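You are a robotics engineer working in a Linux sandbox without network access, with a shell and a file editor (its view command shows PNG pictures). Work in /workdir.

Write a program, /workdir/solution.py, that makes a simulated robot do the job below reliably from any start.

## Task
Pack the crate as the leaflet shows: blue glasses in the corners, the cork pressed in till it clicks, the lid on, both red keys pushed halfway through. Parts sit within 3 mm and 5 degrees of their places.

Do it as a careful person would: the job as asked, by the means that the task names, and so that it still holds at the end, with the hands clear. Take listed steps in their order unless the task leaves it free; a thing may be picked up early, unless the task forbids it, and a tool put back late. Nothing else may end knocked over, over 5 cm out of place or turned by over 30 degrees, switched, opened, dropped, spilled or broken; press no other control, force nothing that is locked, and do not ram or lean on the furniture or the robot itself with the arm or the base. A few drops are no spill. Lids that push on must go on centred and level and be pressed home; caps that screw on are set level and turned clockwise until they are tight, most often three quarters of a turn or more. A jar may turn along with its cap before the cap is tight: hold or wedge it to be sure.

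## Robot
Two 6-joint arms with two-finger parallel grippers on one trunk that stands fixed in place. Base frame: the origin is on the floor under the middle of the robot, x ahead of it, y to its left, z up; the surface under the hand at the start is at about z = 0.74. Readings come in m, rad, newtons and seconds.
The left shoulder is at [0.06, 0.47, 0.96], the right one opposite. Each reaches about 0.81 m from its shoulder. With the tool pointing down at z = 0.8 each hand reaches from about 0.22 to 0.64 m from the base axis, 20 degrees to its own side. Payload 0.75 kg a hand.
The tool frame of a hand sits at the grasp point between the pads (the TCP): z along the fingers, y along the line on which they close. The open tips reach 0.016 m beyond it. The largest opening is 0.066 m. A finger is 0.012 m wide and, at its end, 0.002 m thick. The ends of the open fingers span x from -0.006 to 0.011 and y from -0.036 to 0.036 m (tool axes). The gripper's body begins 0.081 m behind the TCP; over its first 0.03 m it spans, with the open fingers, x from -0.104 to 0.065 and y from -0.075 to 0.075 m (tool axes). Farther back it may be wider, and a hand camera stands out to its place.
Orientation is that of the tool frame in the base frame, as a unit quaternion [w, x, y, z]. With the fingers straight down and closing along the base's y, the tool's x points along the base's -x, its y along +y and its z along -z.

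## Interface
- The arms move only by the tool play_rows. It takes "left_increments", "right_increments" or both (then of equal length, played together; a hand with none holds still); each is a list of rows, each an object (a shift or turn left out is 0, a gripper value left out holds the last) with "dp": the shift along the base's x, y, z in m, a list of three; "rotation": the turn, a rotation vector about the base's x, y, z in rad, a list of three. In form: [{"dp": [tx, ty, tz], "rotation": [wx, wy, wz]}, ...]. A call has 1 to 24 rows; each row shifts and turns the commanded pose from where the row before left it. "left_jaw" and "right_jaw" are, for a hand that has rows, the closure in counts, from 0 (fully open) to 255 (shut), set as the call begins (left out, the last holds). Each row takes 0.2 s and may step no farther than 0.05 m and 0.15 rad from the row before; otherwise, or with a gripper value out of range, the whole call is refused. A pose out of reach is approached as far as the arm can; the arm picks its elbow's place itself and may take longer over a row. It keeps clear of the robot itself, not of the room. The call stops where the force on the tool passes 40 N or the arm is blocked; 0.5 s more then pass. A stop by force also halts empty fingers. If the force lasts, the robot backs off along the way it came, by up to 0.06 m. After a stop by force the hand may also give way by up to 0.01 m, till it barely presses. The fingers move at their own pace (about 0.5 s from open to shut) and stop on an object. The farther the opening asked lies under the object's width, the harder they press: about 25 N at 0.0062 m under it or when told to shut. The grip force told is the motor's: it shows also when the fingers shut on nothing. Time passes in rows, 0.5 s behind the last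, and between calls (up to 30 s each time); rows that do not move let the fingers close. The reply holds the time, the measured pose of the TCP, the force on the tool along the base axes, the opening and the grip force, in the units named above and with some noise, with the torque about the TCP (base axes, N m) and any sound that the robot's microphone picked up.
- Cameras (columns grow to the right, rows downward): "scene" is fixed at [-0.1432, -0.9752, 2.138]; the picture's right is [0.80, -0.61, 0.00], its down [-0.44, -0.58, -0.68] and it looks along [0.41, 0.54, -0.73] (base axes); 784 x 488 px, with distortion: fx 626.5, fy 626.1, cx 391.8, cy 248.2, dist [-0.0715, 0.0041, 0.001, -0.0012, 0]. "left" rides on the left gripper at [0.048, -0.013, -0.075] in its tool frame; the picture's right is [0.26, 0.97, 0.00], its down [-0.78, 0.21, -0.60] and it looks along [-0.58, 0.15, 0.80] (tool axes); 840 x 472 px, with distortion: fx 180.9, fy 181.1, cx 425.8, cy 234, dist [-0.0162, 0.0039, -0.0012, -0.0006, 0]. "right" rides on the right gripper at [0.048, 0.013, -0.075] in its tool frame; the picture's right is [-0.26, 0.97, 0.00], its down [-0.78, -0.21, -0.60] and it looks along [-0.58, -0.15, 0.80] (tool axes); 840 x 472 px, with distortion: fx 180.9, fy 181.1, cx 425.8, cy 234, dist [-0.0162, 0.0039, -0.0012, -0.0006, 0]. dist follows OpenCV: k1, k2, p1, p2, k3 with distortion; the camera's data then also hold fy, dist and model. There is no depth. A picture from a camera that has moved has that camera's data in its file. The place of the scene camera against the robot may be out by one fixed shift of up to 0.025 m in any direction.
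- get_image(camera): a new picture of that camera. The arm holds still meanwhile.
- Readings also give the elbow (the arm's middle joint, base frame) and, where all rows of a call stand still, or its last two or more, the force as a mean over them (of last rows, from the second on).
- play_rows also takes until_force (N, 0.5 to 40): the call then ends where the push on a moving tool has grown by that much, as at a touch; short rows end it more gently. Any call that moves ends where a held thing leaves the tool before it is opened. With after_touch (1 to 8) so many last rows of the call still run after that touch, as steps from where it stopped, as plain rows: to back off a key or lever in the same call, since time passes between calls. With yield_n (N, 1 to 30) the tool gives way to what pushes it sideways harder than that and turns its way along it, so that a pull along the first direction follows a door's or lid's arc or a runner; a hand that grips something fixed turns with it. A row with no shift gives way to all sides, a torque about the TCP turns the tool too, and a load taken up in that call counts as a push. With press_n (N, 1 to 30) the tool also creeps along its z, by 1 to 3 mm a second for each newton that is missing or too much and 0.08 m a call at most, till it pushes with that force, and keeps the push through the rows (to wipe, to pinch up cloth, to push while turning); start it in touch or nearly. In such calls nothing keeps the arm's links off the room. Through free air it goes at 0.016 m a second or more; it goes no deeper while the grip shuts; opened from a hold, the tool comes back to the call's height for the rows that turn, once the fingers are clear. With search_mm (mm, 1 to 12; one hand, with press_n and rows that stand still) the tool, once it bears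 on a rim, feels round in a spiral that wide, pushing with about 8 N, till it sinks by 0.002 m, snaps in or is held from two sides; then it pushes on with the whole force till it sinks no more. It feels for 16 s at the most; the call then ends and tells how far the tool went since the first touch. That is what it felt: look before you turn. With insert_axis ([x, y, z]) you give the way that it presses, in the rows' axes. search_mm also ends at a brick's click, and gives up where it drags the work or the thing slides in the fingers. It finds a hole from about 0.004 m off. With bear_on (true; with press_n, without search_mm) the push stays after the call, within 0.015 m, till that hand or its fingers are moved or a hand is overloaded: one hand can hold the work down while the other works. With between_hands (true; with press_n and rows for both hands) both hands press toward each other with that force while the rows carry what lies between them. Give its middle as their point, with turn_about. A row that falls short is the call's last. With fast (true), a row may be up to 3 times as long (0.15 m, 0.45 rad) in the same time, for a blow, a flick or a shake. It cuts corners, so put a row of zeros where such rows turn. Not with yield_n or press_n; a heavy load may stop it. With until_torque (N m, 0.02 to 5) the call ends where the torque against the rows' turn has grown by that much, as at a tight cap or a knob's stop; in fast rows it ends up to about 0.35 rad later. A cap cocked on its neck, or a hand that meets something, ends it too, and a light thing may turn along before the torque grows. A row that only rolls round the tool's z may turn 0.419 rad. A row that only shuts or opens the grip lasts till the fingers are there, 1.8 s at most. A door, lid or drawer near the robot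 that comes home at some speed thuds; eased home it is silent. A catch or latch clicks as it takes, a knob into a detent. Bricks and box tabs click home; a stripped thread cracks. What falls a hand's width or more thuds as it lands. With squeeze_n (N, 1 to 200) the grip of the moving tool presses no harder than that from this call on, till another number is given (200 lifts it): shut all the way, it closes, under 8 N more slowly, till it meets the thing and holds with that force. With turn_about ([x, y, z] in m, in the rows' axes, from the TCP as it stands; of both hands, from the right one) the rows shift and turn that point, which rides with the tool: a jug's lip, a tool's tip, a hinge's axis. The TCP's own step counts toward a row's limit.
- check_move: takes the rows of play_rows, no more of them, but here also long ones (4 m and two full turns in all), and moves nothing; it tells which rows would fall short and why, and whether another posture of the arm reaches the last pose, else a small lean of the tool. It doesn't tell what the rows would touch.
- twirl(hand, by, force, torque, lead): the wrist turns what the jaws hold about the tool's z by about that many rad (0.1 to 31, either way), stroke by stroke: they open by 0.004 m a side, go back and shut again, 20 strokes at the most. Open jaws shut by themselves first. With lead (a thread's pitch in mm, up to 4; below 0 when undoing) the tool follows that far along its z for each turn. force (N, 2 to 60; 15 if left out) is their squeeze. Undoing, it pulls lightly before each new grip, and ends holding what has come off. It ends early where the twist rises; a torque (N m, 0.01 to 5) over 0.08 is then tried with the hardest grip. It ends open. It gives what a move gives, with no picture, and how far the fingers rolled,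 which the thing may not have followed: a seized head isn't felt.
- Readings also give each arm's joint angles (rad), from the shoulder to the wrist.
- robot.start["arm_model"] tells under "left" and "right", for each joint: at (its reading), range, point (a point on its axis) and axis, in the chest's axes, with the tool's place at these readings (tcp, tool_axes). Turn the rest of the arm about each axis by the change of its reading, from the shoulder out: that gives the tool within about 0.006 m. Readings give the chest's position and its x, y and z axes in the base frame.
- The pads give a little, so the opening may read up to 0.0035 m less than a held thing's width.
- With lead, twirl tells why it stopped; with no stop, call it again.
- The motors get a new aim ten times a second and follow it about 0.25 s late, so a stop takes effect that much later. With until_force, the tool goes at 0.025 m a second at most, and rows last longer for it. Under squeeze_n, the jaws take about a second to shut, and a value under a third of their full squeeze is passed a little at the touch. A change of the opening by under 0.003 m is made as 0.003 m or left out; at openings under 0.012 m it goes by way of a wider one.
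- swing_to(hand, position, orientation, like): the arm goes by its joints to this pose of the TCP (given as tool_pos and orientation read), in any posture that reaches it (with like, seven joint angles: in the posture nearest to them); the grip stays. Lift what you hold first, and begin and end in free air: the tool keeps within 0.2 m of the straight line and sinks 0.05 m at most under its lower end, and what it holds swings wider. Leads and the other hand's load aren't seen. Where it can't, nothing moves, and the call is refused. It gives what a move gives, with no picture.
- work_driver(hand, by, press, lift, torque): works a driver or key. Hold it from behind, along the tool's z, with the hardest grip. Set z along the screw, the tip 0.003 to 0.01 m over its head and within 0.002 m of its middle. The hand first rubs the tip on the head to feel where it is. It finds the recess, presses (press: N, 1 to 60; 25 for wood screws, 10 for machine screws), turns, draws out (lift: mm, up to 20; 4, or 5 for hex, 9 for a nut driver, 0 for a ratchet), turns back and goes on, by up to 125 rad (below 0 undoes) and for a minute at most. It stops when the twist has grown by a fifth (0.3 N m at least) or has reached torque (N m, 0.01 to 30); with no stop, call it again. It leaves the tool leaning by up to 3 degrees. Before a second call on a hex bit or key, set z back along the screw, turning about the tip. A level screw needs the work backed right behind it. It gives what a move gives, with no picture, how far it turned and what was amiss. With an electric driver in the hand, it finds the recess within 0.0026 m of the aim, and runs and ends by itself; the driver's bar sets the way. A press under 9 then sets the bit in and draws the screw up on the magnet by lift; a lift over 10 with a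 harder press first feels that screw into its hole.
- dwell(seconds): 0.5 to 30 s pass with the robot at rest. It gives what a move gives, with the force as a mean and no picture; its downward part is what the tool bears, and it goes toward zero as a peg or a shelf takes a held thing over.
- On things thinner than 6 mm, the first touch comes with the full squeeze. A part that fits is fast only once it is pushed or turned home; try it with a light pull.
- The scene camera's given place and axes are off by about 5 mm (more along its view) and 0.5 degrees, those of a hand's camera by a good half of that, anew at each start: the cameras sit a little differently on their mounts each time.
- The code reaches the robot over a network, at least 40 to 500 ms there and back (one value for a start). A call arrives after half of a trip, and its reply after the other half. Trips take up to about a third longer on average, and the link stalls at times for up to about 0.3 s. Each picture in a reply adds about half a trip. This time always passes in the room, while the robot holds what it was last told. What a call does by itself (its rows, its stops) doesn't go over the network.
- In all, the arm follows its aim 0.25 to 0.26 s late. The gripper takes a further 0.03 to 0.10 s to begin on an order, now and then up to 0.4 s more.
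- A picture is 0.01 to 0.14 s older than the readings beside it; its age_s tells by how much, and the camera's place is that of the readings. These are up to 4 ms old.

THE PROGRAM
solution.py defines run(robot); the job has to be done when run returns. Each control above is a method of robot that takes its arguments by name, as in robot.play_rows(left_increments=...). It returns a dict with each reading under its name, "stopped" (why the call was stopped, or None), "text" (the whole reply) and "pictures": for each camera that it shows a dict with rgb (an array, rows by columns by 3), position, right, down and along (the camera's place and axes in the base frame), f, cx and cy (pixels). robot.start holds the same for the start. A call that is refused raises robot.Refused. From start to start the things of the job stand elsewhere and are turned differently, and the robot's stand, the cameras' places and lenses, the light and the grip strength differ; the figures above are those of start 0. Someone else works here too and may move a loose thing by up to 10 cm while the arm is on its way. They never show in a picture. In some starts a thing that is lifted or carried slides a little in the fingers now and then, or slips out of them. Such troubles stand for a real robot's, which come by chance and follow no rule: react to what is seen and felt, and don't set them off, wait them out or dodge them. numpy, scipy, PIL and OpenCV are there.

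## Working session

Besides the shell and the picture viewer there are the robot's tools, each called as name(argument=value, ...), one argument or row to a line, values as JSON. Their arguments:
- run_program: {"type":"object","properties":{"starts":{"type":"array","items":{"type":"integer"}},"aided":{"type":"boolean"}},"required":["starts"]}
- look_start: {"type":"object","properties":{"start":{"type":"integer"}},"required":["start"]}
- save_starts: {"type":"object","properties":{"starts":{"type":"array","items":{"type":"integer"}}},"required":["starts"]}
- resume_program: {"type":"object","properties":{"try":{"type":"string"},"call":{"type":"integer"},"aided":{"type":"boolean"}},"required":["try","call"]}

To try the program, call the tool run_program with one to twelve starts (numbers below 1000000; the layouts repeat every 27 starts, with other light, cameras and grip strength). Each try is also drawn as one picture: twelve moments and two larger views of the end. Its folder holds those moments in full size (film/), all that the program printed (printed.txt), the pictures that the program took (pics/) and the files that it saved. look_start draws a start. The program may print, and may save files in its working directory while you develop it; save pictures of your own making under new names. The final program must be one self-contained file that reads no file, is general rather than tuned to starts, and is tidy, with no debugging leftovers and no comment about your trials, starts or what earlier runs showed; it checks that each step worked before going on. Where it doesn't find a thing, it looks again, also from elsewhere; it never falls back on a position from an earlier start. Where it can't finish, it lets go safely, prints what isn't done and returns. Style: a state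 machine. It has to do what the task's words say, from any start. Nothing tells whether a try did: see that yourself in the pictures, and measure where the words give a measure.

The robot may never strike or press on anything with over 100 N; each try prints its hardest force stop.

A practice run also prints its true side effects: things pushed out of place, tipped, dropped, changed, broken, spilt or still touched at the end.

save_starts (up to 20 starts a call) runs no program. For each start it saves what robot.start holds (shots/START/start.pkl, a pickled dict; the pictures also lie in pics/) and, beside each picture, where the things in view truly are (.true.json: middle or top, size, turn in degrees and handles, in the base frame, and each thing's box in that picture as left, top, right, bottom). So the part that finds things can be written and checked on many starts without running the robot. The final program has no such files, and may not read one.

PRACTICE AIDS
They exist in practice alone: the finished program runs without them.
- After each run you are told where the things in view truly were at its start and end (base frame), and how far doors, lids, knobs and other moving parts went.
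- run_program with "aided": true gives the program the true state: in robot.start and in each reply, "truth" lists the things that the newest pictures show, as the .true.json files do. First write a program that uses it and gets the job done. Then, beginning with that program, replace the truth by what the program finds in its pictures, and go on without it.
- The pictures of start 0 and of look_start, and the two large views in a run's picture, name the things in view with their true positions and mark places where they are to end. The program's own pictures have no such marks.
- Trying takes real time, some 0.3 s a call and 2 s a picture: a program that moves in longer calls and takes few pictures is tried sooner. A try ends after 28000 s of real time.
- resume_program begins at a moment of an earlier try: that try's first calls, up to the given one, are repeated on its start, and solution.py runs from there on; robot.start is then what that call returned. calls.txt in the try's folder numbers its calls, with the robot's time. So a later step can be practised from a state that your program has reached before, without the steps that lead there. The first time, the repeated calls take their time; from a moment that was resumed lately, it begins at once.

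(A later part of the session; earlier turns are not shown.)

```bash
sed '/---- left/,$d' /tmp/wrap.txt | grep -v '^$'
```

```text
    return [edge for points in loops
            for edge in loop(points)] + [pair for a, b in zip(loops, loops[1:]) for pair in zip(a, b)]
            sides.append(np.dstack([radii * np.cos(angle), radii * np.sin(angle),
                                    np.where(radii > 0, heights, self.middle[2])]))
        return np.stack([u * float(self.focal[0]) + float(self.centre[0]),
                         v * float(self.focal[1]) + float(self.centre[1])], -1)
        match = grain[...,
                      0] * (along[..., 1] ** 2 - along[..., 0] ** 2) - grain[..., 1] * 2 * along[..., 0] * along[..., 1]
    traces = [(Trace(view, shape, outer @ inner, others, 9.0), outer, inner)
              for view, shape, outer, inner, others in sights]
    patches = [(Patch(view, shape, tint, outer @ inner, others), outer, inner)
               for view, shape, outer, inner, others in sights if tint]
        steps = np.r_[best, best[random.integers(len(best), size=count)]
                      + random.normal(size=(count, 6)) * spread * shrink]
            slopes = np.array([(np.concatenate(offsets(self.x + step)) - base) * 100
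                               for step in np.diag(self.spread) / 100]).T
    edges = stack(rectangle(90, 90, 0),
                  rectangle(90, 90, wall)) + stack(rectangle(81, 81, FLOOR), rectangle(81, 81, wall))
            edges += [((15 * a, y, POST_SHOULDER), (30 * a, y, POST_SHOULDER)),
                      ((15 * a, y, POST_SHOULDER), (15 * a, y, chamfer))]
            edges += loop([(-6.4, y, LID_TOP), (6.4, y, LID_TOP), (6.4, y, hole),
                           (-6.4, y, hole)]) + [((-15, y, chamfer), (15, y, chamfer))]
    half = [(23.8, 42), (25.7, 35), (25.7, 20.5), (29.3, 20.5), (29.3, 35), (31.2, 42),
            (81.5, 42), (84, 35), (84, 7), (81.5, 0)]
    solids, edges = [box((-103.5, 103.5), (-109, 109), (0, BOARD))], stack(rectangle(103.5, 109, 0),
                                                                           rectangle(103.5, 109, BOARD))
        edges += loop(rectangle(2.8, 70, RAIL_TOP, (x + 5.2 * b, 0))) + [((x + 8 * b, -70, BOARD),
                                                                          (x + 8 * b, 70, BOARD))]
    edges = stack(rectangle(90.2, 112.2, 0),
                  rectangle(90.2, 112.2, 7.8)) + stack(rectangle(49.8, 8.8, 8), rectangle(49.6, 8.6, 33.6))
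    sheet = [(height * np.sin(0.5), y, 1 + height * np.cos(0.5))
             for y, height in ((-210, 0), (210, 0), (210, 297), (-210, 297))]
TRAY = Shape([box((70 * a, 73 * a), (-140, 140), (0, 12)) for a in (-1, 1)]
             + [box((-73, 73), (137 * a, 140 * a), (0, 12)) for a in (-1, 1)]
FLASK = Round([[(23.3, 0), (23.3, 34.5), (12.4, 46)], [(12.4, 46), (12.4, 57.2)]],
              [(23.3, 0), (23.3, 34.5), (12.4, 57.2), (9.4, 57.2)])
CORKED = Round([[(23.3, 0), (23.3, 34.5), (12.4, 46)], [(12.4, 46), (12.4, 69.2)]],
               [(23.3, 0), (23.3, 34.5), (12.4, 57.2), (12.4, 69.2)])
CORK, CORK_PLUG, CORK_HEAD = Round(CORK_RUNS, [(7.2, 0), (12.4, 8), (12.4, 20)]), Round(CORK_RUNS[:1],
                                                                                        []), Round(CORK_RUNS[1:], [])
    (10.8, -0.3, 14.8), (-1.1, -0.4, 15.1), (-23.7, 5.7, -48.4), (8.5, 1.8, 14.7),
                          (19.3, 24.2, -38.4), (2.3, 1.5, -2.5),
    (-16.6, 6.6, -56.0), (10.4, 5.6, -43.8), (15.0, 7.1, -56.0), (18.8, 7.8, -59.0),
                          (18.8, 7.8, -70.4), (19.2, 25.9, -59.1),
    (19.0, 26.1, -70.4), (-18.1, 7.1, -60.0), (-18.1, 7.0, -70.5), (12.0, 7.6, -62.3),
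                          (0.2, 7.4, -62.3), (-11.4, 7.2, -62.3)])
KNUCKLE = np.array([(24 + 6.5 * np.cos(a), y, -52.5 + 7 * np.sin(a))
                    for a in np.arange(10) * np.pi / 5 for y in (7, 26.5)])
BLADE = np.array([*box((-1.5, 11), (0, 2), (15.5,)), (21.5, 5, -38), (21.5, 25, -38),
                  (-26, 6, -50), *box((-32,), (9, 26), (-52,)),
HAND_BODY = Shape([box((-24, 18), (-76, 76), (-98, -70)), box((-42, 31), (-25, 25), (-145, -90)),
                   box((18, 66), (-24, 24), (-94, -71)),
                   [*box((-112, -42), (-23, 23), (-140,)), (-112, 23, -100),
                    (-112, -23, -100), *box((-100, -58), (-23, 23), (-94,))],
    solids = both_fingers(KNUCKLE * (0.95, 1, 1),
                          opening) + both_fingers(box((-17, 19), (8.6, 25), (-70, -60)), opening)
        axes = np.array([[0.256 * self.side, 0.96666, 0], [-0.7759, 0.20527 * self.side, -0.5965],
                         [-0.5765, 0.1531 * self.side, 0.8026]])
        return np.array([difference(self._forward(joints + step) @ frame(point), here)
                         for step in np.eye(6) * 1e-5]).T / 1e-5
        angles = np.arctan2(rest[1, 2],
                            rest[0, 2]), np.arccos(np.clip(rest[2, 2], -1, 1)), np.arctan2(rest[2, 1], -rest[2, 0])
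        excess = [(stretch - 0.56) / 0.025, (0.38 - stretch) / 0.05, (0.9 - joints[4]) / 0.4,
                  (abs(joints[5]) - 1.6) / 1.0]
        self._call(self.robot.swing_to, hand=self.hand, position=pose[:3, 3].tolist(),
                   orientation=quaternion.tolist(), like=like.tolist())
        return max(width - 4.5 * MM,
                   0.6 * MM) < self.opening < width + 3.5 * MM and self.reply[self.hand + "_finger_force"] > 3
        self.view = self.place_view(View(self.robot.get_image(camera=self.hand)["pictures"][self.hand]),
                                    self.joints, self.opening)
            return [stepped(pose, [*step[:2], 0, 0, 0, step[2]])
                    for pose, step in zip(self.landmarks, x[18:].reshape(-1, 3))]
            gaps = [s.root @ difference(inverse(s.arm.pose_at(s.joints, errors[s.arm]))
                                        @ poses[s.landmark] @ inverse(s.seen), np.eye(4))
RED, GREEN, BLUE, ORANGE = Tint(3, 11, 0.38,
                                0.15), Tint(130, 22, 0.3, 0.1), Tint(228, 22, 0.25, 0.15), Tint(22, 14, 0.42, 0.25)
    def __init__(self, name, shape, tint, period, tips=(), wobble=0.7 * DEG,
                 proof=(0.44, 0.52), tight=False, doubles=((180, 0, 0),)):
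        self.doubles = [frame(shape.middle, turn(np.array(degrees) * DEG)) @ frame(-shape.middle)
                        for degrees in doubles]
        free = (np.linalg.norm(abs(self.places) - SHOULDER[:2], axis=2) < 0.7
                + 2 * kind.shape.radius).astype(np.float32)
            covered = self.footprint(apply(thing.pose, thing.shape.vertices),
                                     self.places[self.CELLS[0] // 2, self.CELLS[1] // 2], self.CELLS)
            inner = self.footprint(apply(flat(0, 0, 0, yaw) @ rest, kind.shape.vertices),
                                   0, [2 * int(kind.shape.radius / self.CELL) + 13] * 2)
        counts = {kind: sum(place.kind is kind for place in places) - sum(not thing.place for thing in self.all(kind))
                  for kind in kinds}
        return next((base for base in self.all(Kinds.crate, Kinds.rack)
                     if (abs(apply(inverse(base.pose), point)[:2]) < base.shape.high[:2]).all()), None)
        group = [thing] + [other for other in self.things if other.parent is thing
                           and other.tight and other is not without]
            tint = np.average([patch.means(seen[None])[0][0] for patch, seen in patches],
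                              weights=[patch.share + 1e-6 for patch, _ in patches])
        return matches + [self.match(kind, pose, views, np.r_[wide[:5], 0.1 * DEG], others)
                          for pose in kind.guesses(flat(*spot))]
            matches.append(self.match(kind, shifted(spot, level * EZ) @ resting(kind.shape, degrees),
                                      views, spread, self.things))
            matches = [max(match, self.match(kind, match.pose, views, factor * spread, self.things), key=merit)
                       for match in matches]
        space = min([foot(kind.shape, match.pose) - TABLE]
                    + [gap(kind.shape, match.pose, other.shape, other.pose, 0.02) for other in self.things])
        return np.mean([novelty(view, kind.shape, inverse(view.pose) @ match.pose, in_view(view, self.things))
                        for view in match.views[:2]])
        taken = [thing for thing in others if (big or thing.kind not in (Kinds.rack, Kinds.tray))
                 and not isinstance(thing.parent, Arm)]
            seed[2, 3] += TRAY_FLOOR * MM * (kind.shape is GLASS) + BOARD * MM * (not big
                                                                                  and bool(self.under(seed[:3, 3])))
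            matches += [self.match(kind, guess, views, spread, others, most)
                        for guess in (kind.guesses(seed) if kind.period else [seed])]
            matches += [self.match(kind, guess, views, factor * spread, others, most)
                        for guess in kind.guesses(max(matches, key=merit).pose)]
        taken = [thing for thing in self.things if thing.kind is kind
                 or foot(thing.shape, thing.pose) < chart.level < thing.middle[2] - 4 * MM]
                for guess in [seed, seed @ inverse(rest) @ flat(0, 0, 0, np.pi)
                              @ rest] if is_tipped(rest) else kind.guesses(seed):
    return [Grasp(tool(point, heading + twist, lean), inverse(tool(point, heading, lean)),
                  width * MM, opening * MM, cost + ((lean - 5) / 25) ** 2)
            for grasp in grasps_at([(along, 0, height)], (0, 180), leans, 18, 40 + abs(twist) / 2,
                                   (twist / 15) ** 2 + min(abs(along), 15) / 4, twist)]
        return grasps_at([(0, -17, 0), (0, 17, 0)], (90, -90), range(-20, 50, 10), 12,
                         30) if thing.pose[2, 2] > 0.7 else []
    return [grasp for height, cost in ((25, 0), (30, 2))
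            for grasp in grasps_at([(0, 0, height)], (90, -90), range(-20, 45, 10), 3, 20, cost)]
            grasps += grasps_at([(0, 0, 0)], (90, -90), (-30, -15, *range(0, 55, 5)), 12
                                if upright else 16, 32 + abs(twist) / 3, (twist / 25) ** 2, twist, base)
        return [grasp._replace(edgewise=True)
                for along, lean, opening in product((-44, 44, -72, 72), range(0, 45, 10), (56, 49))
            for grasp in grasps_at([(0, 0, 0)], (0, 180), leans, width, width + spare,
                                   cost + tight, twist, frame(height * MM * EZ, about_y(-tilt)))]
            *(place(Kinds.orange, a * PITCH, b * PITCH, FLOOR, over_walls)
              for a, b in ((0, 1), (1, 0), (0, -1), (-1, 0))),
            gap(thing.shape, turned, other.shape, other.pose, 2 * MM) < 2 * MM for other in others
                                                                         if other is not thing.parent)
        if np.isinf(cost) and firm != others and clearance(shifted(tool, 9 * MM * EZ),
                                                           grasp.opening, others, level) > 0:
            cost = grasp.cost + sum(2 for other, pose in self.shunned if other is arm
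                                    and size(difference(pose, tool)[3:]) < 25 * DEG)
            sound = np.flatnonzero((ends[:, 2, 2] < -0.4)
                                   & (abs(ends[:, 2, 1]) < np.where(poses[:, 2, 3] > CRUISE, 0.8, 0.3)))
            pose = frame(target - axes
                         @ (arm.mount[:3, 3] + factor * distance * unit(np.array([-0.1, np.tan(aside), 1]))), axes)
            if cost < (best[0]
                       if best else np.inf) and self.lowest(arm, pose) > CRUISE and self.room(arm, pose, 0.03) >= 0.03:
        hiding = busy[:2] + [(other.shape, other.pose) for other in self.world.things
                             if size(other.middle - target) < 0.15 and other is not thing]
        for bearing, distance, aside, lean in product(np.arange(-150, 151, 20) * DEG, (0.17, 0.21, 0.25, 0.29),
                                                      (-1, 0, 1), (15 * DEG, 40 * DEG)):
            if value > 0 and min(gap(*part, *obstacle, 0.035) for part in self.parts(arm, tool)
                                 for obstacle in busy) >= 0.035:
RACKED = [(kind, frame((x * MM, 0, BOARD * MM)))
          for kind, x in zip([Kinds.slots_up] * 2 + [Kinds.slots_down] * 2, RACK_SLOTS)]
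        return [view for x, y in OUTLOOKS
                for view in self.pilot.look_at(arm, (x, y * arm.side, TABLE), 0.28, turned * arm.side)]
        return [view for aside in (-30 * DEG, 30 * DEG)
                for view in self.pilot.look_at(arm, target, 0.28, turned + aside)]
            views += [view for view in self.pilot.look_at(arm, pose[:3, 3] + 0.04 * EZ, 0.22, *np.array(angle) * DEG)
                      if self.sight(view, pose, 1.0)]
        matches = [self.world.match(Kinds.leaflet, flat(x + 0.2, y + aside), views, spread, self.world.things, 6)
                   for aside in (-0.1, 0, 0.07, 0.14, 0.21)]
            return any(size(thing.middle - view.pose[:3, 3]) < 0.36
                       and shown(view, thing.shape, thing.pose, others) > 0.4 for view in views)
        loose = [thing for thing in self.world.apart_from(*self.world.all(Kinds.stand, Kinds.tray, Kinds.leaflet))
                 if not (thing.place or thing.tight or thing.parent in self.arms)]
                self.enter(kind, places,
                           self.world.candidates(kind, chart, views, count + 4 + 2 * self.effort, self.world.things))
            self.enter(kind, places, [match for chart in charts
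                                      for match in self.world.fallen(kind, chart, views, count + 2 + self.effort)])
            matches = [self.world.match(kind, pose, views, spread, others)
                       for pose in (kind.guesses(thing.pose) if unsure else [thing.pose])]
            sights = [(view, shape, seen @ inverse(pose) @ pivot, inverse(pivot) @ pose, others)
                      for view, shape, seen, others in scene(x)[::2]]
        apart, together = np.r_[start[:6], each[0],
                                each[0] - each[-1]], np.r_[start[:6], hunt(its, shift, None, 150)[0], start[12:]]
        fits = [Fit(scene, spreads, x).refine((3, 2))
                for x in (start, hunted(apart, np.array([0.7, 0.5, 0.6, 0.3, 0.15, 0.2])), hunted(together, 1))]
OFFERS = [(flat(x, 0, CRUISE + 0.04, side * np.pi / 2) @ resting(SLOTS_UP, 45), 0)
          for x in (0.37, 0.42) for side in (-1, 1)]
        self.settling = {arm: np.zeros(3)
                         for arm in self.arms}  # how far, in the tool's axes, a glass ends from where it is aimed
        plan = size(difference(WORK_SPOT, here)[:2]) > 0.025 and self.planner.plan(self.crate, [(WORK_SPOT, 0)],
                                                                                   sliding_grasps_of(self.crate))
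        ways = [[WORK_SPOT]] + [[flat(x, here[1, 3] * share), WORK_SPOT]
                                for x, share in ((0.37, 1), (0.32, 1), (0.32, 0.5), (here[0, 3], 0))]
        return self.planner.plan(thing, goals, grasps_of(thing) if thing.parent not in self.arms
                                 or thing.grasp.edgewise else [], place)
            room = min(other.shape.distance(apply(inverse(other.pose), [(x, y, TABLE + 3 * MM)]))[0]
                       for other in self.world.apart_from(thing))
            if room > thing.shape.radius + 0.02 and not self.in_the_way(self.way, flat(x, y) @ thing.kind.rests[0],
                                                                        thing.shape):
        for (cost, x, y), yaw in product(self.free_spots(thing),
                                         np.arange(0, (2 * np.pi if lying else kind.period or 1e-3) - 1e-6, 30 * DEG)):
            thing, [resting(kind.shape, degrees)
                    for degrees in tilts], place and (lambda: self.plan_place(thing, place)))
        lying = [flat(0, 0, 0, np.pi * (sign < 0)) @ resting(kind.shape, sign * (side + more))
                 for more, sign in product((0, 20, -20), (1, -1))]
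        for aside, yaw in product(np.arange(-40, 41, 20) * DEG, np.arange(-24, 25, 12) * DEG
                                  if thing.kind is Kinds.lid else [0]):
            goal = shifted(thing.pose @ flat(0, 0, 0, yaw),
                           -step / np.cos(aside) * about_z(arm.heading(thing.middle) + aside)[:, 0])
        blocking = [thing for thing in spare if thing.parent is self.crate
                    and (is_tipped(thing.pose) or distance(thing) < place.kind.shape.high[1] + 0.02)]
        neighbours = [other for other in spare if other.shape.radius < 0.05 and not loads
                      and 0 < size(other.middle - things[0].middle) < 0.1]
                      (self.plan_shift(thing, place if thing in fitting else None)
                       for thing in things if not thing.tight or thing.parent is self.crate),
                      (self.plan_draw(thing.parent, 0.022)
                       for thing in far if thing.parent in self.world.all(Kinds.rack)),
                arm.line(shifted(arm.pose, (size(entry) - depth - self.to_go()) * unit(entry)),
                         0.003, free=False, sag=2 * MM * attempt)
            return self.scout.compare(thing, views, frame(thing.middle),
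                                      np.r_[shift, shift, height, [tilt] * 3]) is not None
        results = [self.verify(thing, views, 2.7 * MM)
                   for thing in self.world.all(Kinds.corked, Kinds.blue, Kinds.orange) if thing.place]
```

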